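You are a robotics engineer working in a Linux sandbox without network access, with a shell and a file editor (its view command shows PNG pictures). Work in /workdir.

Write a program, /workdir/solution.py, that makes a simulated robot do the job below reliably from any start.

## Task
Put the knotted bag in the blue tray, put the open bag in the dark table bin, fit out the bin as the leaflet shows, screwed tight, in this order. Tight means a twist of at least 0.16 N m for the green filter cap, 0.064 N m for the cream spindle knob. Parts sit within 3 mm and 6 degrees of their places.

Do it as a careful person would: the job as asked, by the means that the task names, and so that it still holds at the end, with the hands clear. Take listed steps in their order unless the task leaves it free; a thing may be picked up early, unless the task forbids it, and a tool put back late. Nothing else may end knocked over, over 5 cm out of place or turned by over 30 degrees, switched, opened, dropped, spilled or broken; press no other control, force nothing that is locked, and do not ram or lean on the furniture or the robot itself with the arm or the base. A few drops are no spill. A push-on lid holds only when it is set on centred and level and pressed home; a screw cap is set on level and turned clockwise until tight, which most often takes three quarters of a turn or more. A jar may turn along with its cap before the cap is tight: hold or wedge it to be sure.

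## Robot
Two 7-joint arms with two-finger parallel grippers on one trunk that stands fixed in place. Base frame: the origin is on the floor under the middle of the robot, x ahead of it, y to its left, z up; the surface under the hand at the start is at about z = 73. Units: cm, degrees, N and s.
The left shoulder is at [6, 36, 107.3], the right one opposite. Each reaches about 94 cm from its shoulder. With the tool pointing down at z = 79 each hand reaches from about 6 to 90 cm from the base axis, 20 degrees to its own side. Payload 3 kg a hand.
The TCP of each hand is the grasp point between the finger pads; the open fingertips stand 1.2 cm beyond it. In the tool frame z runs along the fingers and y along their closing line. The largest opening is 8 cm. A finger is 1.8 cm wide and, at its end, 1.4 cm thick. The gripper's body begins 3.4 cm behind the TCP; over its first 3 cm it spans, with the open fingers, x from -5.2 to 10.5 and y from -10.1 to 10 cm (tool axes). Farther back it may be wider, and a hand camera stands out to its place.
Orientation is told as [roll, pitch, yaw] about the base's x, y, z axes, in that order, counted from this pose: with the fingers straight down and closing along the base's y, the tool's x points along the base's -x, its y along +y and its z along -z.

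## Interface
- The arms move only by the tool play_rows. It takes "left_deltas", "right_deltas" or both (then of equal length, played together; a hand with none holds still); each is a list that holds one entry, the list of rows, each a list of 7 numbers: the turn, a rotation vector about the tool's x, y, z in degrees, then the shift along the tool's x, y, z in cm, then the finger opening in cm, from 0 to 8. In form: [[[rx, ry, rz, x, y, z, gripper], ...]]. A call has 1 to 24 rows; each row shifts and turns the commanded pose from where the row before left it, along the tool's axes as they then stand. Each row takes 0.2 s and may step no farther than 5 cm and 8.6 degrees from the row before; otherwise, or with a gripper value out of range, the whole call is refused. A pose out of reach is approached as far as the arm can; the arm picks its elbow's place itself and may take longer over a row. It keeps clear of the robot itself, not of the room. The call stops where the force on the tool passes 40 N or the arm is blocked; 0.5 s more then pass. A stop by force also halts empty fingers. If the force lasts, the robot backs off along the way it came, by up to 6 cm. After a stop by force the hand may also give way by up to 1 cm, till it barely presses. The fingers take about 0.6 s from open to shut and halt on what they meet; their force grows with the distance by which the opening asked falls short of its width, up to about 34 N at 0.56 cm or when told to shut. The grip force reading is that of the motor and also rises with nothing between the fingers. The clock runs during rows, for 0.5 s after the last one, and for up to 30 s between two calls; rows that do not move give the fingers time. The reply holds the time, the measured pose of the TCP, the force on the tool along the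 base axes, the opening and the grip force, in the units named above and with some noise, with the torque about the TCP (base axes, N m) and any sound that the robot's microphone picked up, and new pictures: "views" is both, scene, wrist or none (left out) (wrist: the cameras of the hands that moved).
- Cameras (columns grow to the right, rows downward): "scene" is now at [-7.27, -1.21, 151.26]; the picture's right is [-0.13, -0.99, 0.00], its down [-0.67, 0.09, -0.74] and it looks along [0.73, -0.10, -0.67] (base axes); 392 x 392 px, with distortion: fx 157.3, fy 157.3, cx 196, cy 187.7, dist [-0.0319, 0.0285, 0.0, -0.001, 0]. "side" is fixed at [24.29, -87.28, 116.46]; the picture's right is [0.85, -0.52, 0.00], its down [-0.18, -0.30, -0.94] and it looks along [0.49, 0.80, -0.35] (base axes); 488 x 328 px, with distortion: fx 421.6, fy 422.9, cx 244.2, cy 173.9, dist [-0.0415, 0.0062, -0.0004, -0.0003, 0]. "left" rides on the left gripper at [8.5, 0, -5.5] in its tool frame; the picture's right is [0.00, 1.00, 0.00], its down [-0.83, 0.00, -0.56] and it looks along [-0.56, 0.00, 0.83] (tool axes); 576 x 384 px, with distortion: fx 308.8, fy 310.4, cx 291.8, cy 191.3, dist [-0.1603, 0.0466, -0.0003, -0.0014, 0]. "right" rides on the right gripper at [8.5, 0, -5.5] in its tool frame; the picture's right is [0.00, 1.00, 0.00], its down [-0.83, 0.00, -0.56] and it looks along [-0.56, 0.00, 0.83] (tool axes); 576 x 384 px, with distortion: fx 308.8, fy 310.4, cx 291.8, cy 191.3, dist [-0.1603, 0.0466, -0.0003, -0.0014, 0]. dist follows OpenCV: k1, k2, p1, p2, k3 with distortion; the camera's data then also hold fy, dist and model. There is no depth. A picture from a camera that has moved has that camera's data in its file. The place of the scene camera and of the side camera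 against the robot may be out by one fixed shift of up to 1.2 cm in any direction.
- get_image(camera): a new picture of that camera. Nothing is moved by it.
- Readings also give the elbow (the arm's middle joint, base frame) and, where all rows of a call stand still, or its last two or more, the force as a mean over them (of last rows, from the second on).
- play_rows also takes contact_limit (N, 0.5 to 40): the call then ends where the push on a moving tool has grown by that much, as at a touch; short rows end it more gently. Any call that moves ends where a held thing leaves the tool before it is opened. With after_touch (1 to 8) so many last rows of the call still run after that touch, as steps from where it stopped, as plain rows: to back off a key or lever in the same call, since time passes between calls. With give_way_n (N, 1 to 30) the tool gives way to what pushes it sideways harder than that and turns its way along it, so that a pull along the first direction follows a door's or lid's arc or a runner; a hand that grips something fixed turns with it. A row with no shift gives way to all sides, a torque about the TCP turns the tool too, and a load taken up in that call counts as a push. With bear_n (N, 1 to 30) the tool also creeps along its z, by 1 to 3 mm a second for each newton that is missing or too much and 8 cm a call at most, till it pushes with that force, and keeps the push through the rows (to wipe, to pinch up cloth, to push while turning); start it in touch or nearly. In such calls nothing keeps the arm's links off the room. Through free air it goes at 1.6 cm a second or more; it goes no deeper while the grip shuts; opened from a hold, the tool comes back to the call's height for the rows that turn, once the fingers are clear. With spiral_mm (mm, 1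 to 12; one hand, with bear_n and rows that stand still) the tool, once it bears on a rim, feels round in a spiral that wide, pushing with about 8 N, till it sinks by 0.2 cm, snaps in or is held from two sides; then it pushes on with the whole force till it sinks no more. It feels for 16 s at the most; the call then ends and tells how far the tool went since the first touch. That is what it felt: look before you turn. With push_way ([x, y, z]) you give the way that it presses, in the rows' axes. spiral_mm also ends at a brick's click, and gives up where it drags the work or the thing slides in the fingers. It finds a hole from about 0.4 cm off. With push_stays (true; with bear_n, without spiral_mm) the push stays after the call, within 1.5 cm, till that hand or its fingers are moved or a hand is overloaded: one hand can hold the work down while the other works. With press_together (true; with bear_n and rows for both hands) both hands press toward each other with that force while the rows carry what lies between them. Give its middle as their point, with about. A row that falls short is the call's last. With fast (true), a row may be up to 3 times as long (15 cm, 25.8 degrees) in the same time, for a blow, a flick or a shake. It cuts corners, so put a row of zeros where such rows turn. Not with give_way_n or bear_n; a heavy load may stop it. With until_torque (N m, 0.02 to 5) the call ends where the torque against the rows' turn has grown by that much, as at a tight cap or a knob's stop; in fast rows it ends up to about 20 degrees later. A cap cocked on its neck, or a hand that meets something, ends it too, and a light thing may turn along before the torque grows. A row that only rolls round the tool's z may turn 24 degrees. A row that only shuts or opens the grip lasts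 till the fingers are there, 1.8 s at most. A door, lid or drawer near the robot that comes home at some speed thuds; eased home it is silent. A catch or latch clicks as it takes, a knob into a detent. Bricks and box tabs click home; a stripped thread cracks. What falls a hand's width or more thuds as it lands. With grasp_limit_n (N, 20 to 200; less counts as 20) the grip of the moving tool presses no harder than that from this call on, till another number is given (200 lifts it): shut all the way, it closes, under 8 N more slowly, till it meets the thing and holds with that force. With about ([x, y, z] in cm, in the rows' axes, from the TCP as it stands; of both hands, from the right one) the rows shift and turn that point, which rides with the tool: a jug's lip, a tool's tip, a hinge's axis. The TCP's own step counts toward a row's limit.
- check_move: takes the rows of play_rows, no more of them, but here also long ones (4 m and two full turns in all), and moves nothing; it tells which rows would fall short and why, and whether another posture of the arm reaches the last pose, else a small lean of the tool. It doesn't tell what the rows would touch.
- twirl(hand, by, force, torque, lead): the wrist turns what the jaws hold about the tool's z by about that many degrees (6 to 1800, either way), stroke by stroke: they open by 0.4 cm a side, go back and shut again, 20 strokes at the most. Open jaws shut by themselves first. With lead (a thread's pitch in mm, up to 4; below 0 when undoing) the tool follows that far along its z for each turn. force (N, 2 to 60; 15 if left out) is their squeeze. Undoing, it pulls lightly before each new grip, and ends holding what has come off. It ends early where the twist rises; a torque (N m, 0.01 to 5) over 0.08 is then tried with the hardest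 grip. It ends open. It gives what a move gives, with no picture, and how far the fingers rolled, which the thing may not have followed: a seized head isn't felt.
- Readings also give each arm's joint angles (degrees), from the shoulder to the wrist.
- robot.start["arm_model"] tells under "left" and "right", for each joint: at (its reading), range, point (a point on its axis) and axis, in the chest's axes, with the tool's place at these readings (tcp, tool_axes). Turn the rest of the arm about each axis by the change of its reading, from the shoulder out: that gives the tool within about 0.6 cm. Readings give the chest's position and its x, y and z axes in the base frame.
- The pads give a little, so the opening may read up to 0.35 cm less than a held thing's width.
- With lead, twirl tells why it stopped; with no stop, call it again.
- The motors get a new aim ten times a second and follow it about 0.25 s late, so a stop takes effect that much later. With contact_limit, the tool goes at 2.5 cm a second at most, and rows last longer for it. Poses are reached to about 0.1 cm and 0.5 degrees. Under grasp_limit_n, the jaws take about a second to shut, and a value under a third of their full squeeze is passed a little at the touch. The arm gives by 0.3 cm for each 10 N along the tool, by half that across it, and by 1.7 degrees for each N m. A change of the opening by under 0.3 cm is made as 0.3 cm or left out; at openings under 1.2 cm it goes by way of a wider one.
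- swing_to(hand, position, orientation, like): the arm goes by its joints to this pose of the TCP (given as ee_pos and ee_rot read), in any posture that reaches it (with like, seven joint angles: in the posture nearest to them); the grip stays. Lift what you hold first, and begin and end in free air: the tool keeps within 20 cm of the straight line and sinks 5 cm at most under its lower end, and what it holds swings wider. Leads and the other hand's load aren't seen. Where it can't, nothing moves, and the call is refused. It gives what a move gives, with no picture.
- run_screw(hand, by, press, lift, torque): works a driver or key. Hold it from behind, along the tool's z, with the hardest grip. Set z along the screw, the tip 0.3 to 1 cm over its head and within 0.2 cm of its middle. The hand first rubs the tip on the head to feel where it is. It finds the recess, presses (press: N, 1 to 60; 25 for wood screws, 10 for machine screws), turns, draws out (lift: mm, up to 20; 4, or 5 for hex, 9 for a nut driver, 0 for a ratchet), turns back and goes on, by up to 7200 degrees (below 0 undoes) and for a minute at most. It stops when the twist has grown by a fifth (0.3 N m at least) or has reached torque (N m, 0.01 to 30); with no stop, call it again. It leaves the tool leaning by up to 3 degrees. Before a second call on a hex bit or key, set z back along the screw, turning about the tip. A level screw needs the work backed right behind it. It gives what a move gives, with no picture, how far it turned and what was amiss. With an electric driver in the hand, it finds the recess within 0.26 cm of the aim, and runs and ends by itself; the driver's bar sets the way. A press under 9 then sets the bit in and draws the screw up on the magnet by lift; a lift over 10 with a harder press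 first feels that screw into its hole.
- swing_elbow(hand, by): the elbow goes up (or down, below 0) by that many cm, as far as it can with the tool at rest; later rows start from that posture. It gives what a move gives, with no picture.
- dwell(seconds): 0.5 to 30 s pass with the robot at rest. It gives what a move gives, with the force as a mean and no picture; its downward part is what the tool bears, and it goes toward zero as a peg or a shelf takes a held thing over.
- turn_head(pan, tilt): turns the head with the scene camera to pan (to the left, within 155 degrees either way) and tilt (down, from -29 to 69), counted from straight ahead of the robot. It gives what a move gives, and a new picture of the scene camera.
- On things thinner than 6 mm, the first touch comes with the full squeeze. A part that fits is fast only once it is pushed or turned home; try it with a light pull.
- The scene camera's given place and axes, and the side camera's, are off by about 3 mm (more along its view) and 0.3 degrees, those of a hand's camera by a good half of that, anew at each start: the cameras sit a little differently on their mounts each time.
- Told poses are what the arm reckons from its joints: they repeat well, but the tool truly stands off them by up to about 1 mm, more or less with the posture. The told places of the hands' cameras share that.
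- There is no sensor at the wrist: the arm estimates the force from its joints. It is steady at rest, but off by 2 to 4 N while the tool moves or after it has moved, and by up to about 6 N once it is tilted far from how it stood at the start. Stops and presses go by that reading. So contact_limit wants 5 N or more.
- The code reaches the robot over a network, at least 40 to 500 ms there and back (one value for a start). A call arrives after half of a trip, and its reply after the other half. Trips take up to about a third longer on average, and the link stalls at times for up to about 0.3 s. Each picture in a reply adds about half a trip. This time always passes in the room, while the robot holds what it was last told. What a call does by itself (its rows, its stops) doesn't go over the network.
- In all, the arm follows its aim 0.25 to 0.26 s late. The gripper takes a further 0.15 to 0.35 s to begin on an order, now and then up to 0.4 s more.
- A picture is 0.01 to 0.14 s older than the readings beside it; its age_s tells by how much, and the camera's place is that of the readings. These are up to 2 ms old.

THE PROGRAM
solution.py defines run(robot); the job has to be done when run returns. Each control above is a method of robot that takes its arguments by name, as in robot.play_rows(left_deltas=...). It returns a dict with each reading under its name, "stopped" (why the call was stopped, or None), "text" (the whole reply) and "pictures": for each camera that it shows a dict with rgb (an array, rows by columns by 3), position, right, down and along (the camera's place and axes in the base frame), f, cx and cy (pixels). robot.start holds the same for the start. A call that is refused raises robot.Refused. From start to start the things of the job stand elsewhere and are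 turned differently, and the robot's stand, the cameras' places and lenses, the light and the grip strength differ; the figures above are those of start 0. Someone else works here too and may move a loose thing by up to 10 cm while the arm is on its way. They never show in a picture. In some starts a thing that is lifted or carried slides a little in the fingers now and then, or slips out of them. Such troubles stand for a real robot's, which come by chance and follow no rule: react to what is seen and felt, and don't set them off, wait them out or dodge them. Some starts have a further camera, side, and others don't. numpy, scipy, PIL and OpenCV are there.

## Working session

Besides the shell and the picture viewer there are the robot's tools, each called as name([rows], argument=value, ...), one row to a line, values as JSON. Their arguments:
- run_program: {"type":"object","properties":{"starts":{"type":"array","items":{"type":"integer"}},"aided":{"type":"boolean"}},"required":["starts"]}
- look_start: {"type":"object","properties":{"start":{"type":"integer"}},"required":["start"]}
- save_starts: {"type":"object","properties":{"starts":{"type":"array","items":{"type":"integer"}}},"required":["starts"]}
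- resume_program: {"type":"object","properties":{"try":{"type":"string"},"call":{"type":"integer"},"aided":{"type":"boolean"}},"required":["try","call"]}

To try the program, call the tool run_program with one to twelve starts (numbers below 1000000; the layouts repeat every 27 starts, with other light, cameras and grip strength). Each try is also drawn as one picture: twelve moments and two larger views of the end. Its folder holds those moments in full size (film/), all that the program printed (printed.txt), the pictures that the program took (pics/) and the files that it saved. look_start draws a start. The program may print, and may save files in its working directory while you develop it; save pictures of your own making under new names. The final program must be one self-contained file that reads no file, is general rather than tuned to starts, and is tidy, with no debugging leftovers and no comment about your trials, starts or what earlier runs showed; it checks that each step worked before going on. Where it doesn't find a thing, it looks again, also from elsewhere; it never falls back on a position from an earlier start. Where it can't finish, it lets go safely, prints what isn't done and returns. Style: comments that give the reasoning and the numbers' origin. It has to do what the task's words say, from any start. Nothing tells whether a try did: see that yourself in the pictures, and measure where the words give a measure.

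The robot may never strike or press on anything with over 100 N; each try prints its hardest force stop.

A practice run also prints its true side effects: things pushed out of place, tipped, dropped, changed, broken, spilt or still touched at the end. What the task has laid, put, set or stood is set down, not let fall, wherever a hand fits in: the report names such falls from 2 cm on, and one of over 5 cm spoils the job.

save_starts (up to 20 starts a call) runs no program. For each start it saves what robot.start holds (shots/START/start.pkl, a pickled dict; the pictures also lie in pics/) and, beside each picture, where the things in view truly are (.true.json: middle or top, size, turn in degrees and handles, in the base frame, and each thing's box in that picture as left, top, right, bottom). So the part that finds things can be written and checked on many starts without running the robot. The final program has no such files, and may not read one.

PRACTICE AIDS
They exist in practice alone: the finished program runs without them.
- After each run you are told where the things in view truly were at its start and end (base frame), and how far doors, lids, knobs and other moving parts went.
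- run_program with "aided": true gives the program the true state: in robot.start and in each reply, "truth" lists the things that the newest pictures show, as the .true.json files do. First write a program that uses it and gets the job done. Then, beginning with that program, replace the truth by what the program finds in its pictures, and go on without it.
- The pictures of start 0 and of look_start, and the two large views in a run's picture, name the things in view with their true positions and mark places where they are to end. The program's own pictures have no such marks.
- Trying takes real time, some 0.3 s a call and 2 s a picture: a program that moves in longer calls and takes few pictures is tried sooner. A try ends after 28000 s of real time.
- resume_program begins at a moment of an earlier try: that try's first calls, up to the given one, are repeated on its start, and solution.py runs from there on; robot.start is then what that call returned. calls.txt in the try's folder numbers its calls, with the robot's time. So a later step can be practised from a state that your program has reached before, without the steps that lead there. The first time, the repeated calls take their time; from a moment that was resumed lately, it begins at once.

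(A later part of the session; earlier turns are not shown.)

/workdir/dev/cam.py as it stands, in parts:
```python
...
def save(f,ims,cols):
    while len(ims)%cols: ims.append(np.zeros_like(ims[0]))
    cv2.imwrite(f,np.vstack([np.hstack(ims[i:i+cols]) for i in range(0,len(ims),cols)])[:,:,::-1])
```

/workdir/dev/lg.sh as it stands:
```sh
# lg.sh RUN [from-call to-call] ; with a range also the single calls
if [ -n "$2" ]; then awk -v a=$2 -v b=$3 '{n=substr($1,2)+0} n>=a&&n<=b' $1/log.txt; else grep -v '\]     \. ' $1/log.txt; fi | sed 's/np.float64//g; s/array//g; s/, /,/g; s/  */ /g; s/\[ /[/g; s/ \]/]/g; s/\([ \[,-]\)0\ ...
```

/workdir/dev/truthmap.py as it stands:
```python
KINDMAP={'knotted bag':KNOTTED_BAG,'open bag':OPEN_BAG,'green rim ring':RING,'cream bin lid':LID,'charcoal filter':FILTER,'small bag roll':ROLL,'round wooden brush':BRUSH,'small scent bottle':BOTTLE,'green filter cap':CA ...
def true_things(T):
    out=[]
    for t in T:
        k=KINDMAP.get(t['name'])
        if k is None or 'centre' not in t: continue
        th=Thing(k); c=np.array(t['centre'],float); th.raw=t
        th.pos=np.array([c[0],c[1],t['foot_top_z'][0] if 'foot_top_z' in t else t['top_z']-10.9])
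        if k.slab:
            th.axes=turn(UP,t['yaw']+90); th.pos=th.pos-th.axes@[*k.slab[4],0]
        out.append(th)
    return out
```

```bash
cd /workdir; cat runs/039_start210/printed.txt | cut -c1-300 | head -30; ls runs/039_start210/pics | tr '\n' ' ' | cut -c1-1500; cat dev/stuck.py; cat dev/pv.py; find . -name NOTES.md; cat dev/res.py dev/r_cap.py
```

```text
Trouble with the filter cap: the right hand does not get to its place.
Trouble with the filter cap: the filter cap clings to a finger.
Trouble with the filter cap: the filter cap is no longer where it was.
Trouble with the filter cap: the filter cap is no longer where it was.
Trouble with the filter cap: the filter cap is no longer where it was.
Not done: filter cap, bag roll, bag roll, spindle knob, spindle knob, brush, scent bottle
000_left.json 000_left.png 000_right.json 000_right.png 000_scene.json 000_scene.png 000_side.json 000_side.png 002_right.json 002_right.png 004_left.json 004_left.png 006_left.json 006_left.png 007_right.json 007_right.png 010_left.json 010_left.png 012_right.json 012_right.png 016_left.json 016_left.png 019_left.json 019_left.png 026_left.json 026_left.png 028_left.json 028_left.png 034_left.json 034_left.png 037_left.json 037_left.png 039_left.json 039_left.png 044_left.json 044_left.png 047_left.json 047_left.png 055_left.json 055_left.png 058_left.json 058_left.png 061_left.json 061_left.png 066_left.json 066_left.png 068_left.json 068_left.png 076_left.json 076_left.png 079_left.json 079_left.png 082_left.json 082_left.png 087_left.json 087_left.png 089_left.json 089_left.png 097_left.json 097_left.png 101_right.json 101_right.png 104_right.json 104_right.png 110_right.json 110_right.png 112_right.json 112_right.png 124_right.json 124_right.png 127_right.json 127_right.png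 129_right.json 129_right.png 136_right.json 136_right.png 138_right.json 138_right.png 255_left.json 255_left.png 256_right.json 256_right.png 259_left.json 259_left.png 260_right.json 260_right.png 264_right.json 264_right.png 266_right.json 266_right.png 268_right.json 268_right.png 270_right.json 270_right.png 337_left.json 337_left.png 338_right.json 338_right.png 342_left.json 342_left.png 343_right.json 343_right.png 346_left.json 346_left.png 347_right.json 347_right.png 350_left.json 350_left.
import numpy as np
def run(robot):
    S = {'r': robot.start}
    def play(rows, tag='', **k):
        r = S['r'] = robot.play_rows(right_deltas=[[list(map(float, x)) for x in rows]], **k)
        if tag: print(' ', tag, r['right_ee_pos'][2], r['right_ft_force'], r['right_wrist_torque'], r['right_gripper_width'], (r['stopped'] or '')[:20])
        return r
    def goto_z(z, w=5.9):
        for _ in range(4):
            if abs(S['r']['right_ee_pos'][2] - z) > .1: play([[0,0,0,0,0,(S['r']['right_ee_pos'][2] - z) / 2, w]] * 2)
    def free(tag):
        play([[0,0,0,0,0,-0.4,5.9]] * 3); goto_z(94.4)
        r = play([[0,0,0,0,0,0,5.9]], views='wrist')
        c = [x['centre'] for x in r['truth'] if x['name'] == 'green filter cap'][0]
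        print(tag, r['right_ee_pos'], c)
        if c[2] < 93.3: raise SystemExit('freed by ' + tag)
        goto_z(93.7)
    Z = [0,0,0,0,0,0,5.9]
    def rock(i, a, n):
        row = lambda v: [v if k == i else 0 for k in range(6)] + [5.9]
        play([Z] * 3 + [row(a / 3)] * 3, 'a', bear_n=n); play([row(-a / 3)] * 6, 'b', bear_n=n); play([row(a / 3)] * 3, bear_n=n)
    ways = {
        'rock y': lambda: rock(1, 5, 10),
        'rock x': lambda: rock(0, 5, 10),
        'rock z': lambda: rock(2, -8, 10),
        'slide x': lambda: rock(3, 0.3, 12),
        'hard z': lambda: rock(2, -15, 30),
        'hard y': lambda: rock(1, 8, 28),
        'hard x': lambda: rock(0, 8, 28),
        'open': lambda: (play([Z] * 8, bear_n=30), play([[0,0,0,0,0,0,7.0]] * 8, 'o'), play([Z] * 3)),
        'buzz': lambda: (play([Z] * 5, bear_n=20), play([[0,0,20,0,0,0,5.9], [0,0,-20,0,0,0,5.9]] * 8, 'z')),
        'push': lambda: play([Z] * 10, 'p', bear_n=30),
    }
    for name in ORDER:
        ways[name](); free(name)
    raise SystemExit('still stuck')
# pv.py run:n ... plain pictures
from lib import *
ims=[]
for s in sys.argv[1:]:
    run,n=s.split(':'); r,a,sc,part,v=Rec(run).at(int(n))
    im=cv2.resize(np.clip(v.image,0,255).astype(np.uint8)[::-1,::-1],(432,288)); cv2.putText(im,s,(2,12),0,.4,(255,0,0)); ims.append(im)
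save('../v/a.png',ims,3)
./NOTES.md


# ======== development only: go on from a resumed moment, the scene taken from a table
def _resume(robot, side, mount, hue, binxy, places, seated, held=None):
    robot.start.setdefault('arm_model', {'left': {'point': [[6.0, 36.0, 0.0]]}, 'right': {'point': [[6.0, -36.0, 0.0]]}})
    job = Job(robot); sc = job.scene
    for a, m, h in zip(job.arms, mount, hue): a.mount, a.board_hue = CAMERA_MOUNT + m, np.array(h)
    job.arm = job.arms[side == 'right']
    sc.bin.pos = np.r_[binxy, BOARD_Z]; sc.tray.pos = sc.bin.pos + [-7.5, 28.7, 0]
    for i, p in enumerate(sc.parts):
        if i < seated: p.pos, p.rests_on = p.home, p.host
        elif places[i - seated]: p.pos = np.r_[places[i - seated], BOARD_Z]
    return job
def _run(robot):
    job = _resume(robot, 'right', ([0, 0, 0], [0, 0, 0]), ([0, .11], [.1, .05]), (73.2, 3.55),
                  [(57.5, -17.3), (75.6, -28), (86.4, -14.7), (68.6, -28), (64.6, -36), (74, -33.6)], 6)
    arm, cap = job.arm, job.scene.parts[5]; _S['step'] = 5; cap.turned = 600; cap.pos = cap.home
    arm.held, arm.held_pos, arm.held_axis, arm.held_width, arm.opening = cap, np.array([0, 0, 1.7]), -UP, 4.5, 0.0
    job.work_loose(cap)
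    raise SystemExit
```

```bash
cd /workdir; python - <<'E'
from PIL import Image
d='runs/039_start210/'
ims=[Image.open(d+'pics/'+n).convert('RGB') for n in ['338_right.png','337_left.png','343_right.png','342_left.png']]
W=Image.new('RGB',(1152,768))
for i,m in enumerate(ims): W.paste(m.rotate(180),((i%2)*576,(i//2)*384))
W.save('v/a.png')
E
```

```text
(no output)
```

View /workdir/v/a.png

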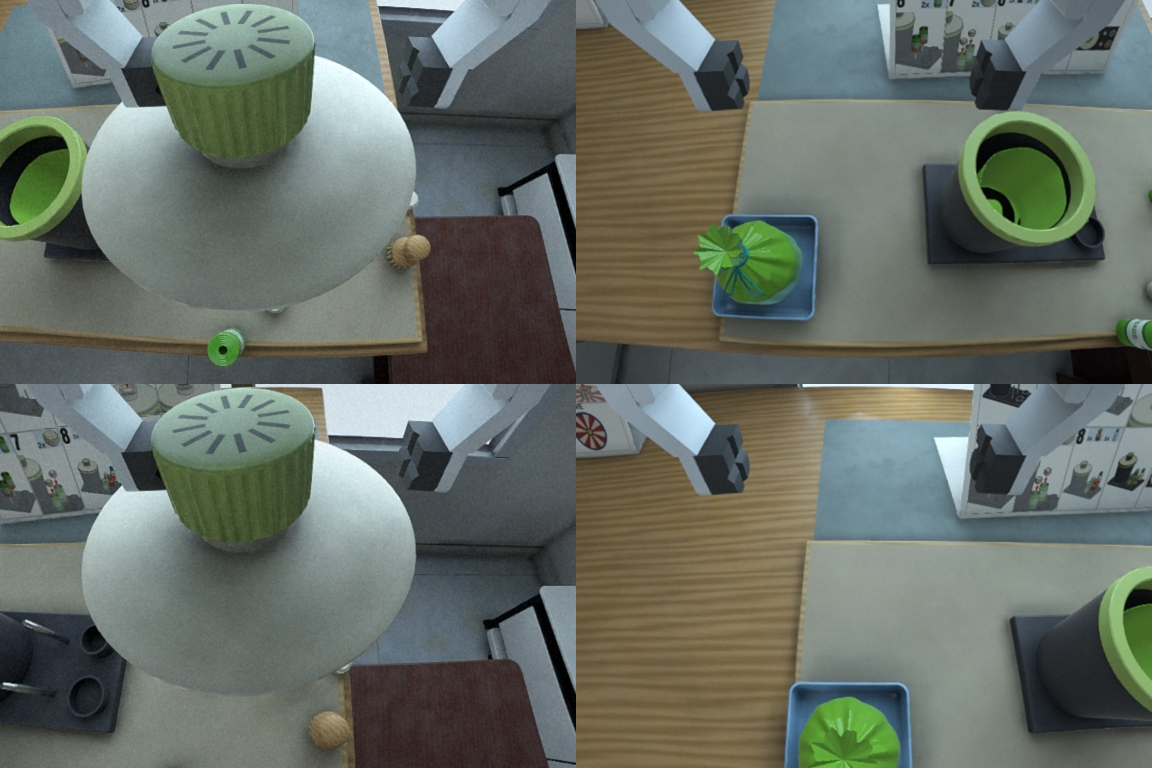

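```bash
cd /workdir; for x in "205 248 256" "205 268 275" "226 166 172" "265 283 289" "246 216 222"; do set -- $x; echo == $1; W=150 sh dev/lg.sh runs/039_start$1 $2 $3 | grep -v "\] \. " | head -14; done
```

```text
== 205
[250 457s] fit bag roll 1 merit .73 edges .87 [76.31 -6.83 75.46] d [-.04 -.11 .14] ERR [-.09 -.03 -.04] tilt 0
[250 457s] STEP bag roll
[250 457s] grip bag roll ('right',1.02,6.300000000000001,([80.,-25., .]),-25,75.0) .2s
[252 460s] fit bag roll 1 merit .58 edges .76 [75.53 -28.01 73.8] d [-.09 .19 -.05] ERR [-.07 -.01 -.1] tilt 0
[254 464s] fit bag roll 1 merit -1.05 edges .00 [75.33 -28.51 73.8] d [-.2 -.5 .] ERR [-.27 -.51 -.1] tilt 0
[254 464s] search bag roll False {'to_beat': .1} .0s
[254 464s] TROUBLE the bag roll is no longer where it was
[254 464s] recover bag roll
[254 464s] leave 
[256 467s] survey
== 205
[269 496s] make_out bag roll 2 [75.7 -28.23 76.67] ((0.48),([75.63,-28.02, 73.87]),([-.01, . , 1.])) ((0.48),([75.63,-28.02, 73.9]),([-.01, . , 1.])) 
[269 496s] STEP bag roll
[269 496s] grip bag roll ('right',.89,6.300000000000001,([80.,-25., .]),-25,75.0) .2s
[271 501s] fit bag roll 1 merit .56 edges .72 [75.51 -28.02 73.82] d [-.08 -. -.06] ERR [-.09 -.02 -.08] tilt 0
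[273 505s] fit bag roll 1 merit -1.05 edges .00 [75.36 -28.42 73.82] d [-.15 -.4 .] ERR [-.24 -.42 -.08] tilt 0
[273 505s] search bag roll False {'to_beat': .1} .0s
[273 505s] TROUBLE the bag roll is no longer where it was
[273 505s] recover bag roll
[273 505s] leave 
[275 508s] survey
== 226
[167 334s] fit filter cap 1 merit .62 edges .67 [73.28 3.57 91.63] d [.23 .01 -.1] ERR [.08 .07 -.17] tilt 0
[167 334s] STEP bag roll
[167 334s] grip bag roll ('right',.92,6.300000000000001,([90.,-25., .]),-25,105.0) .2s
[169 339s] fit bag roll 1 merit .70 edges .77 [70.81 -30.58 73.8] d [-.2 .01 -.04] ERR [.01 .02 -.1] tilt 0
[171 343s] fit bag roll 1 merit -.73 edges .23 [70.8 -29.47 73.81] d [-.02 1.11 .] ERR [-5.6 .63 -.09] tilt 0
[171 343s] fit bag roll 1 merit -1.05 edges .00 [59.5 61.5 73.9] d [. . .] ERR [-16.1 81.5 .] tilt 0
[171 343s] fit bag roll 1 merit -1.05 edges .00 [61.5 47.5 73.9] d [. . .] ERR [-14.1 67.5 .] tilt 0
[171 343s] fit bag roll 1 merit -1.05 edges .00 [62. 42. 73.9] d [. . .] ERR [-13.6 62. .] tilt 0
[171 343s] search bag roll False {'to_beat': .1} .0s
[171 343s] TROUBLE the bag roll is no longer where it was
[171 343s] recover bag roll
[171 343s] leave 
== 265
[284 540s] fit bag roll 1 merit .67 edges .87 [76.54 -6.62 75.57] d [. .03 .12] ERR [.04 -.02 .07] tilt 0
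[284 540s] STEP bag roll
[284 540s] grip bag roll ('right',.76,6.300000000000001,([105.,-25., .]),-25,75.0) .2s
[286 544s] fit bag roll 1 merit .73 edges .82 [72.41 -29.71 73.88] d [.04 .12 .08] ERR [.01 .09 -.02] tilt 0
[288 548s] fit bag roll 1 merit -1.05 edges .00 [72.41 -29.71 73.88] d [. . .] ERR [.01 .09 -.02] tilt 0
[288 548s] search bag roll False {'to_beat': .1} .0s
[288 548s] TROUBLE the bag roll is no longer where it was
[288 548s] recover bag roll
[288 548s] leave 
== 246
[216 418s] fit bag roll 2 merit -.85 edges .17 [69.96 -1.84 75.4] d [.07 -.24 -.] ERR [-6.54 -.24 -.1] tilt 0
[216 418s] make_out bag roll 2 [76.45 -1.66 78.63] ((0.47),([76.66,-1.61,75.31]),([-.01,-.01, 1.])) ((0.32),([76.67,-1.61,75.26]),([-. ,-.01, 1.])) .7
[216 418s] STEP bag roll
[216 418s] grip bag roll ('right',.48,6.300000000000001,([95.,-35., .]),-35,85.0) .2s
[219 428s] fit bag roll 1 merit .07 edges .95 [76.65 -1.28 75.32] d [.02 .34 .01] ERR [.15 .32 -.18] tilt 0
[221 432s] fit bag roll 1 merit -1.05 edges .00 [76.6 -1.28 75.32] d [-.05 . .] ERR [.1 .32 -.18] tilt 0
[221 432s] fit bag roll 1 merit -1.05 edges .00 [71. 17.5 73.9] d [. . .] ERR [-5.5 19.1 -1.6] tilt 0
[221 432s] fit bag roll 1 merit -1.05 edges .00 [76.5 20. 73.9] d [. . .] ERR [. 21.6 -1.6] tilt 0
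[221 432s] search bag roll False {'to_beat': .1} .1s
[221 432s] TROUBLE the bag roll is no longer where it was
[221 432s] recover bag roll
[221 432s] leave 
```

```bash
cd /workdir; cat src/40_scene.py
```

```text
# ------------------------------------------------------------ what is where

Fit = collections.namedtuple("Fit", "merit pos axes edges")


class Scene:
    """All things of the job, and the ways to find them in pictures."""

    def __init__(self):
        self.bin, self.tray = Thing(BIN), Thing(TRAY)
        self.knotted_bag = Thing(KNOTTED_BAG, self.tray, (0, 0, 0.4))
        self.open_bag = Thing(OPEN_BAG, self.bin, (0, 0, 1.6))
        self.ring = Thing(RING, self.bin, (0, 0, 13.8))
        self.lid = Thing(LID, self.ring, (0, 0, 1.5))
        # In the order of the task and the leaflet; of two alike, the far one comes first.
        self.parts = [self.knotted_bag, self.open_bag, self.ring, self.lid,
                      Thing(FILTER, self.lid, (0, 0, 2.6)), Thing(CAP, self.lid, (0, 0, 2.6)),
                      *(Thing(ROLL, self.bin, (*spindle, 1.6)) for spindle in SPINDLES[::-1]),
                      *(Thing(KNOB, self.bin, (*spindle, 8.03)) for spindle in SPINDLES[::-1]),
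                      Thing(BRUSH, self.bin, (*BRUSH_SOCKET, 1.6)), Thing(BOTTLE, self.bin, (*BOTTLE_SOCKET, 1.6))]
        # In the order of search: the large ones first, since they hide and resemble the small ones.
        self.things = [self.bin, self.tray, *sorted(self.parts, key=lambda part: -part.kind.radius * part.kind.height)]

    def besides(self, *left_out):
        """The things whose place is known, but for these."""
        return [thing for thing in self.things if thing.pos is not None and thing not in left_out]

    def others_if(self, thing, pos, axes):
        """The other things as they would stand with this one at that pose: what rests on it goes along."""
        spin = axes @ thing.axes.T
        return [other.placed(pos + spin @ (other.pos - thing.pos), spin @ other.axes) if other.rides_on(thing)
                else other for other in self.besides(thing)]

    def move(self, thing, pos, axes):
        """Give a thing a new pose. A stack moves as one."""
        if thing.seated and thing.kind not in BAGS:
            thing, pos, axes = thing.base, thing.base.pos + pos - thing.pos, thing.base.axes
        for other, moved in zip(self.besides(thing), self.others_if(thing, pos, axes)):
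            other.pos, other.axes = moved.pos, moved.axes
        thing.pos, thing.axes = pos, axes

    def colour_score(self, thing, views, pos, axes):
        """How well the thing's colours show at that pose, and how much of it is in view."""
        others = self.others_if(thing, pos, axes)
        scores, shares = np.hstack([view.colour_match(thing.kind, pos[None], axes, others) for view in views])
        # The less of it shows, the nearer the score is to an undecided one.
        return (scores @ shares + 0.05) / (shares.sum() + 0.1), shares.max()

    def fit(self, thing, views, pos, axes, within, height=0.0, tilt=0.0):
        """The best pose near this one. A merit over 0 speaks for the thing being there."""
        freedom = [within * SHIFT_X, within * SHIFT_Y]
        middle = axes[:, 2] * thing.kind.height / 2
        about_middle = [np.r_[np.cross(middle, spin[3:]), spin[3:]] for spin in (TURN_X, TURN_Y, TURN_Z)]
        if thing.kind.slab or abs(axes[2, 2]) < 0.7:
            freedom.append((6 if thing.kind.slab else 14) * within * about_middle[2])
        sweep = len(freedom)
        freedom += [height * SHIFT_Z] * (height > 0) + [tilt * spin for spin in about_middle[:2]] * (tilt > 0)
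        edges_of = edges_of_kind(thing.kind, self.others_if(thing, pos, axes))
        pos, axes, found = fit_edges(views, edges_of, pos, axes, freedom, sweep)
        colour, _ = self.colour_score(thing, views, pos, axes)
        # Bags are creased, so few of their edges lie where the model has them.
        shape = found + 0.25 * (thing.kind in BAGS)
        return Fit(min(colour + shape - 1.0, 2 * (colour - 0.45), 3 * (shape - 0.35)), pos, axes, found)

    def leaning_fit(self, thing, views, pos, axes, within):
        """As fit, for a thing that may lean on another: it is tried with a lean to each side, and raised."""
        best, half = self.fit(thing, views, pos, axes, within, height=0.5, tilt=6.0), thing.kind.height / 2
        for _ in range(3):
            start, middle = best, thing.placed(best.pos, best.axes).middle
            for x, y, rise in ((6, 0, 0), (-6, 0, 0), (0, 6, 0), (0, -6, 0), (0, 0, 0.6), (0, 0, -0.6)):
                lean = turn((x, y, 0), 1.0) @ start.axes
                fit = self.fit(thing, views, middle + rise * UP - half * lean[:, 2], lean, within, height=0.5, tilt=6.0)
                best = max(best, fit, key=lambda fit: fit.edges)
            if best.edges < start.edges + 0.04:
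                break
        return best._replace(axes=swing(axes[:, 2], best.axes[:, 2]) @ axes)     # no spin about its own axis

    def best_fit(self, thing, views, pos, axes, within):
        """As fit, with the freedom that the thing has. The lean of a small one can't be told from one side."""
        if thing.askew and not thing.seated and thing.kind.radius + thing.kind.height > 6.0:
            return self.leaning_fit(thing, views, pos, axes, within)
        return self.fit(thing, views, pos, axes, within, height=0.15)

    def guesses(self, thing, views, fallen=False, near=None):
        """Poses at which the colours suggest the thing, the likeliest first.

        They are standing ones or, if it may have fallen, any at rest; all over the table or near a spot.
        """
        kind = thing.kind
        yaws = {BIN: range(-60, 61, 15), TRAY: range(-45, 45, 15)}.get(kind, [0])
        rests = [(turn(UP, yaw), kind.height / 2) for yaw in yaws]
        if fallen and kind.height > 0.6 * kind.radius:
            rests += [(turn(UP, yaw) @ turn((0, 1, 0), 90), kind.radius)
                      for yaw in range(0, 180 if kind in REVERSIBLE else 360, 20)]
        if fallen and kind in (RING, LID, CAP, KNOB):
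            rests.append((turn((0, 1, 0), 180), kind.height / 2))
        step = 1.0 if kind.radius > 3 else 0.5
        spans = (WORK_X, WORK_Y) if near is None else [(middle - 7.0, middle + 7.0) for middle in near[:2]]
        floor = np.dstack(np.meshgrid(*(np.arange(*span, step) for span in spans), [BOARD_Z]))
        others = [other for other in self.besides(thing) if not other.rides_on(thing)]
        if fallen:
            stack = [other for other in others if other.base is self.bin]
            others = [other for other in others if other not in stack]
            wide = [other for other in stack if other.kind.radius > 3]
            floor[..., 2] = grey_opening(floor_under(floor, wide), 3)      # nothing comes to rest on a spindle
        found = [(score, foot, axes) for axes, height in rests for view in views for score, foot
                 in view.likely_places(kind, axes, floor + height * UP - axes[:, 2] * kind.height / 2)]
        scored, count = [], collections.Counter()
        for _, foot, axes in sorted(found, key=lambda guess: -guess[0]):
            middle = (foot + axes[:, 2] * kind.height / 2) * [1, 1, 0] + BOARD_Z * UP
            if (count[round(axes[2, 2])] < 30
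                    and not any(axes is old[2] and np.linalg.norm(foot - old[1]) < 1.5 for old in scored)
                    and gaps(middle, others) > 0.5 * min(kind.radius, kind.height / 2)):
                count[round(axes[2, 2])] += 1
                scored.append((self.colour_score(thing, views, foot, axes)[0], foot, axes))
        return [(foot, axes) for score, foot, axes in sorted(scored, key=lambda guess: -guess[0]) if score > 0.3]

    def search(self, thing, views, to_beat=0.0):
        """Look all over the table for a thing that stands on it. False if it isn't seen."""
        fits = [self.best_fit(thing, views, *guess, 0.7 + 0.15 * thing.kind.radius)
                for guess in self.guesses(thing, views)[:3]]
        best = max(fits, key=lambda fit: fit.merit, default=None)
        if best is None or best.merit <= to_beat:
            return False
        thing.rests_on = None
        self.move(thing, best.pos, best.axes)
        return True

    def make_out(self, part, views, near=None):
        """The ways in which a part may lie that has perhaps fallen, the likeliest first."""
        fits = collections.defaultdict(list)        # a few of each: upright, on its side, upside down
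        for foot, axes in self.guesses(part, views, True, near):
            rest = round(axes[2, 2])
            if len(fits[rest]) < (6 if rest else 12):
                fits[rest] += [self.fit(part, views, foot + drop * UP, axes, 1.0, height=0.5, tilt=8.0)
                               for drop in (0.0, TABLE_Z - BOARD_Z)]      # on the board or beside it
        for alike in fits.values():
            best = max(alike, key=lambda fit: fit.merit)
            alike.append(self.leaning_fit(part, views, best.pos, best.axes, 1.0))
        return sorted(itertools.chain(*fits.values()), key=lambda fit: -fit.merit)

    def follow(self, thing, views, within=1.0, or_search=False):
        """Pin a thing down near where it was, or perhaps where it plainly is now. False if it isn't seen."""
        fit = self.best_fit(thing, views, thing.pos, thing.axes, within)
        merit = max(fit.merit, fit.edges - 0.6)     # where it was before, its edges alone are proof
        if thing.kind.slab:
            merit = min(merit, 3 * (fit.edges - 0.48))      # moved along its side, it still fits in part
        doubtful = or_search and merit < 0.2 and not thing.rests_on
        if doubtful and self.search(thing, views, to_beat=max(fit.merit + 0.15, merit, 0.1)):
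            return True
        if merit > -0.1:
            self.move(thing, fit.pos, fit.axes)
        return merit > -0.1

    def find_in_seat(self, part, views):
        """See whether a part is in its seat."""
        bag = part.kind in BAGS
        fit = self.fit(part, views, part.home, np.eye(3), 2.0 if bag else 0.5, height=0.5)
        if fit.merit < 0 or np.linalg.norm((fit.pos - part.home) * [1, 1, 0.6]) > (2.5 if bag else 0.5):
            return False
        part.pos = np.r_[fit.pos[:2], part.home[2]] if bag else part.home
        part.axes, part.rests_on = np.eye(3), part.host
        return True

    def find_in_bin(self, views):
        """See whether the knotted bag stands in the drum: its tuft shows over the rim."""
        bag, pos = self.knotted_bag, self.bin.at(0, 0, 1.6)
        tuft = pos + UP * (bag.kind.height - 1.0)
        green = [view.sample(view.likeness("green"), view.project(tuft[None, None])) > 0.5
                 for view in views if view.shows(tuft[None], ())]
        if green and np.mean(green) > 0.6:
            bag.pos, bag.axes, bag.rests_on = pos, np.eye(3), self.bin
            return True
        return False
```

```bash
cd /workdir/dev; cat lib.py; python pv.py 039_start205:254 039_start265:288 039_start226:171 039_start246:221 039_start246:219 039_start205:753; sed -n 1,135p ../src/30_vision.py
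```

```text
import os; os.environ['OPENBLAS_NUM_THREADS']='1'
import sys,glob,pickle,json; sys.path.insert(0,'/workdir/dev')
for _f in sorted(glob.glob('/workdir/src/*.py')): exec(compile(open(_f).read(),_f,'exec'))
from tab import truth
exec(open('/workdir/dev/truthmap.py').read())
class FakeRobot:
    def __init__(s,st): s.start=st
def calib(pic,arm):
    arm.mount=CAMERA_MOUNT; v=View(pic,arm)
    fr=[np.r_[v.axes[:,i]*k,0,0,0] for i,k in((0,.5),(1,.5),(2,.8))]
    p,_,q=fit_edges([v],edges_of_fingertips,arm.pos,arm.axes,fr,3)
    arm.mount=CAMERA_MOUNT+(arm.pos-p)@arm.axes; return q
def draw(v,P,centre=None,half=None,size=300,g=.8,txt=''):
    uv=v.project(P) if len(P) else np.zeros((0,2))
    c=(uv.max(0)+uv.min(0))/2 if centre is None else centre; half=half or max(14,np.ptp(uv,axis=0).max()*.62); sc=size/2/half
    M=np.array([[-sc,0,size/2+sc*c[0]],[0,-sc,size/2+sc*c[1]]])
    im=cv2.warpAffine(v.image,M,(size,size),flags=cv2.INTER_CUBIC); im=(255*(np.clip(im,0,255)/255.)**g).astype(np.uint8)
    for u in uv@M[:,:2].T+M[:,2]: cv2.circle(im,(int(round(u[0])),int(round(u[1]))),1,(255,0,0),-1)
    cv2.putText(im,txt,(2,12),0,.4,(255,255,0))
    return im
def save(f,ims,cols):
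    ims=list(ims)
    while len(ims)%cols: ims.append(np.zeros_like(ims[0]))
    cv2.imwrite(f,np.vstack([np.hstack(ims[i:i+cols]) for i in range(0,len(ims),cols)])[:,:,::-1])
np.set_printoptions(precision=2,suppress=True,linewidth=200)
def load_survey(s,run='008'):
    d=pickle.load(open(f'/workdir/runs/{run}_start{s}/views.pkl','rb')); R=FakeRobot(d['start'])
    arms={h:Arm(R,h) for h in('left','right')}; views=[]; T={}
    for r in d['rec']:
        for t in r['truth']: T[(t['name'],tuple(t.get('centre',t.get('top'))))]=t
    for i,r in enumerate(d['rec']):
        a=arms[r['side']]; a.pos,a.axes,a.width=r['pos'],r['axes'],r['width']
        if i<2: calib(r['pic'],a)
        else: views.append(View(r['pic'],a))
    return views,true_things(T.values()),arms
def sethue(views,arms):
    G=np.array([(x,y,BOARD_Z) for x in np.arange(60,89,1.) for y in np.arange(-36,37,1.)])
    for v0,v1 in((views[0],views[2]),(views[1],views[3])):
        h=v0.sample(v0.tones,v0.project(G[v0.shows(G,[])])[None])[0][:,1:]
        n=(np.abs(h[:,None]-h[None,::5]).max(2)<.02).sum(1); c=h[n.argmax()]; c=np.median(h[np.abs(h-c).max(1)<.03],axis=0)
        del v0.tones; v0.board_hue=v1.board_hue=c
class Rec:
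    def __init__(s,run):
        d=pickle.load(open(f'/workdir/runs/{run}/views.pkl','rb')); s.R=FakeRobot(d['start']); s.rec=d['rec']
    def __iter__(s): return (s.get(r) for r in s.rec)
    def at(s,n): return s.get([r for r in s.rec if r['n']==n][0])
    def get(s,r):
        a=Arm(s.R,r['side']); a.pos,a.axes,a.width,a.mount,a.board_hue=r['pos'],r['axes'],r['width'],r['mount'],r['hue']
        sc=Scene()
        pool=list(sc.things); sc.things=[pool.pop([t.name for t in pool].index(x[0])) for x in r['scene']]
        for t,(n,p,ax,on) in zip(sc.things,r['scene']): t.pos,t.axes,t.rests_on=p,ax,None if on is None else sc.things[on]
        part=None if r['step'] is None else sc.parts[r['step']]
        if r['held']:
            a.held,a.held_pos,a.held_axis=part,*r['held'][1:]; part.pos=None
        v=View(r['pic'],a); v.in_hand=[a.load] if a.held else []
        return r,a,sc,part,v


# -------------------------------------------------------------------- seeing

class View:
    """One picture of a hand camera, with the hand's pose at that moment."""

    def __init__(self, picture, arm):
        left, _, right = np.linalg.svd(np.array([picture["right"], picture["down"], picture["along"]], float))
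        self.axes = (left @ right).T
        self.eye = arm.pos + arm.axes @ arm.mount
        self.focal = np.array([picture["f"], picture.get("fy", picture["f"])])
        self.centre = np.array([picture["cx"], picture["cy"]])
        self.dist = np.asarray(picture.get("dist", np.zeros(5)), float)
        self.tool_pos, self.tool_axes, self.width = arm.pos, arm.axes, arm.width
        self.image = cv2.GaussianBlur(np.asarray(picture["rgb"], np.float32), (0, 0), 0.7)
        self.size = np.array(self.image.shape[1::-1])
        self.board_hue = arm.board_hue
        self.in_hand = []       # the held part, once it is known how it lies in the fingers
        self._likeness = {}

    def project(self, points):
        local = (points - self.eye) @ self.axes
        depth = np.maximum(local[..., 2], 1e-2)
        x, y = local[..., 0] / depth, local[..., 1] / depth
        r2 = np.minimum(x * x + y * y, 3.0)     # beyond the picture's corners the lens model means nothing
        k1, k2, p1, p2, k3 = self.dist
        radial = 1 + r2 * (k1 + r2 * (k2 + r2 * k3))
        bent = np.stack([x * radial + 2 * p1 * x * y + p2 * (r2 + 2 * x * x),
                         y * radial + p1 * (r2 + 2 * y * y) + 2 * p2 * x * y], axis=-1)
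        return bent * self.focal + self.centre

    def in_frame(self, pixels):
        return ((pixels > 3) & (pixels < self.size - 4)).all(axis=-1)

    def behind_fingers(self, points):
        local, eye = (points - self.tool_pos) @ self.tool_axes, (self.eye - self.tool_pos) @ self.tool_axes
        hidden = np.zeros(points.shape[:-1], bool)
        for x in (-0.9, -0.3, 0.3, 0.9):        # cuts through the 1.8 cm wide fingers
            share = (eye[0] - x) / np.maximum(eye[0] - local[..., 0], 1e-3)
            out = np.abs(eye[1] + share * (local[..., 1] - eye[1])) - self.width / 2
            z = eye[2] + share * (local[..., 2] - eye[2])
            hidden |= (share < 1.02) & (z < 1.1) & (out > -0.15) & (out < 1.6 + np.clip(-0.4 - z, 0, 1.3))
        return hidden

    def shows(self, points, blockers):
        """Which of the points are in the picture and hidden neither by a finger nor by a blocker."""
        visible = self.in_frame(self.project(points)) & ~self.behind_fingers(points)
        for thing in (*blockers, *self.in_hand):
            local = (points[visible] - thing.pos) @ thing.axes
            visible[visible] = ~thing.kind.hides(local, (self.eye - thing.pos) @ thing.axes, swell=0.08)
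        return visible

    def sample(self, image, pixels):
        pixels = pixels.astype(np.float32)
        return cv2.remap(image, pixels[..., 0], pixels[..., 1], cv2.INTER_LINEAR, borderMode=cv2.BORDER_REPLICATE)

    def tones(self):
        """Log brightness and the two log colour ratios, each less that of the board around there."""
        logs = np.log(cv2.GaussianBlur(self.image, (0, 0), 0.8) + 6.0)
        hues = np.float32(logs[..., 1:2] - logs[..., ::2] - self.board_hue)
        brightness, board = logs.mean(axis=2), np.float32(np.abs(hues).max(axis=2) < 0.02) + 1e-3
        level = cv2.GaussianBlur(board * brightness, (0, 0), 30) / cv2.GaussianBlur(board, (0, 0), 30)
        return np.dstack([brightness - level, hues])

    def likeness(self, colour):
        """For each pixel, 1 where it has that colour, falling to 0 outside the colour's ranges."""
        if colour not in self._likeness:
            low, high = np.array(COLOURS[colour], np.float32).T
            # A clipped channel may truly be brighter: red or blue much so under a colour cast, white a little.
            red, green, blue = np.moveaxis(np.float32(self.image > 248), 2, 0)
            under = low - self.tones - 0.15 * green[..., None]
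            over = self.tones - high - (0.45 - 0.3 * green[..., None]) * np.dstack([0 * green, red, blue])
            excess = np.maximum(np.maximum(under, over), 0) / np.float32([0.08, 0.02, 0.03])
            self._likeness[colour] = np.exp(-0.5 * (excess ** 2).sum(axis=2))
        return self._likeness[colour]

    def colour_match(self, kind, feet, axes, blockers=()):
        """For each of many places of a thing: how well its colours show there, less how much of
        them shows just around it; and the share of it that is in view."""
        points, normals, areas, colours = kind.paint
        points = feet[:, None] + points @ axes.T
        # Pale and straw faces are much like the board, and the drum's black walls mirror it.
        weights = areas * np.where(np.isin(colours, ("pale", "straw", "black")), 0.1, 1.0)
        weights = weights * np.maximum((unit(self.eye - points) * (normals @ axes.T)).sum(axis=2) - 0.1, 0)
        if len(feet) == 1:
            weights[0, kind.hides(kind.paint[0], (self.eye - feet[0]) @ axes)] = 0
        seen, pixels = weights * self.shows(points, blockers), self.project(points)
        match = np.zeros_like(seen)
        for colour in set(colours):
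            match[:, colours == colour] = self.sample(self.likeness(colour), pixels[:, colours == colour])
        score = (match * seen).sum(axis=1) / (seen.sum(axis=1) + 1e-6)

        points, before, after = kind.surround
        points = feet[:, None] + points @ axes.T
        sight = self.eye - points
        around = (sight * (before @ axes.T)).sum(axis=2) * (sight * (after @ axes.T)).sum(axis=2) < 0
        spill = self.sample(self.likeness(kind.colour), self.project(points))
        score -= 0.6 * (spill * around).sum(axis=1) / (around.sum(axis=1) + 1e-6)
        return score, seen.sum(axis=1) / (weights.sum(axis=1) + 1e-6)

    def likely_places(self, kind, axes, feet):
        """Where on a grid of places for its foot the colours suggest such a thing, as (score, foot)."""
        own = kind.paint[0][kind.paint[3] == kind.colour]
        trial = sum(self.sample(self.likeness(kind.colour), self.project(feet + axes @ point))
                    for point in own[::len(own) // 5]) > 1.5
        scores = np.zeros(trial.shape)
        if trial.any():
            score, share = self.colour_match(kind, feet[trial], axes)
            scores[trial] = score * np.minimum(share / 0.6, 1)
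        peaks = (scores == maximum_filter(scores, 7)) & (scores > 0.3)
        return list(zip(scores[peaks], feet[peaks]))

    def edge_profiles(self, points, directions, reach):
        """Pixels and normals of model edges, and the picture's contrast across each, in half pixels."""
        pixels = self.project(points)
        along = unit(self.project(points + 0.01 * directions) - pixels)
        normals = along[:, ::-1] * [-1, 1]
        across = pixels[:, None] + np.arange(-reach - 0.5, reach + 0.6, 0.5)[:, None] * normals[:, None]
        colours = sum(self.sample(self.image, across + k * along[:, None]) for k in (-1.2, 0, 1.2)) / 3
        return pixels, normals, np.linalg.norm(colours[:, 2:] - colours[:, :-2], axis=2)


SHIFT_X, SHIFT_Y, SHIFT_Z, TURN_X, TURN_Y, TURN_Z = np.diag([1.0, 1.0, 1.0] + [np.pi / 180] * 3)


def fit_edges(views, edges_of, pos, axes, freedom, sweep=2):
    """Move a model (pos, axes) until its edges lie on those of the pictures.

    edges_of(view, pos, axes) gives the edges that show. Each row of freedom is a way in which the
    model may be off, as shift and turn, by about the most to be expected. The first sweep of
    them are tried all through on a grid, then all are refined by least squares.
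    Returns the pose and the share of the model's edges that were found.
    """
```

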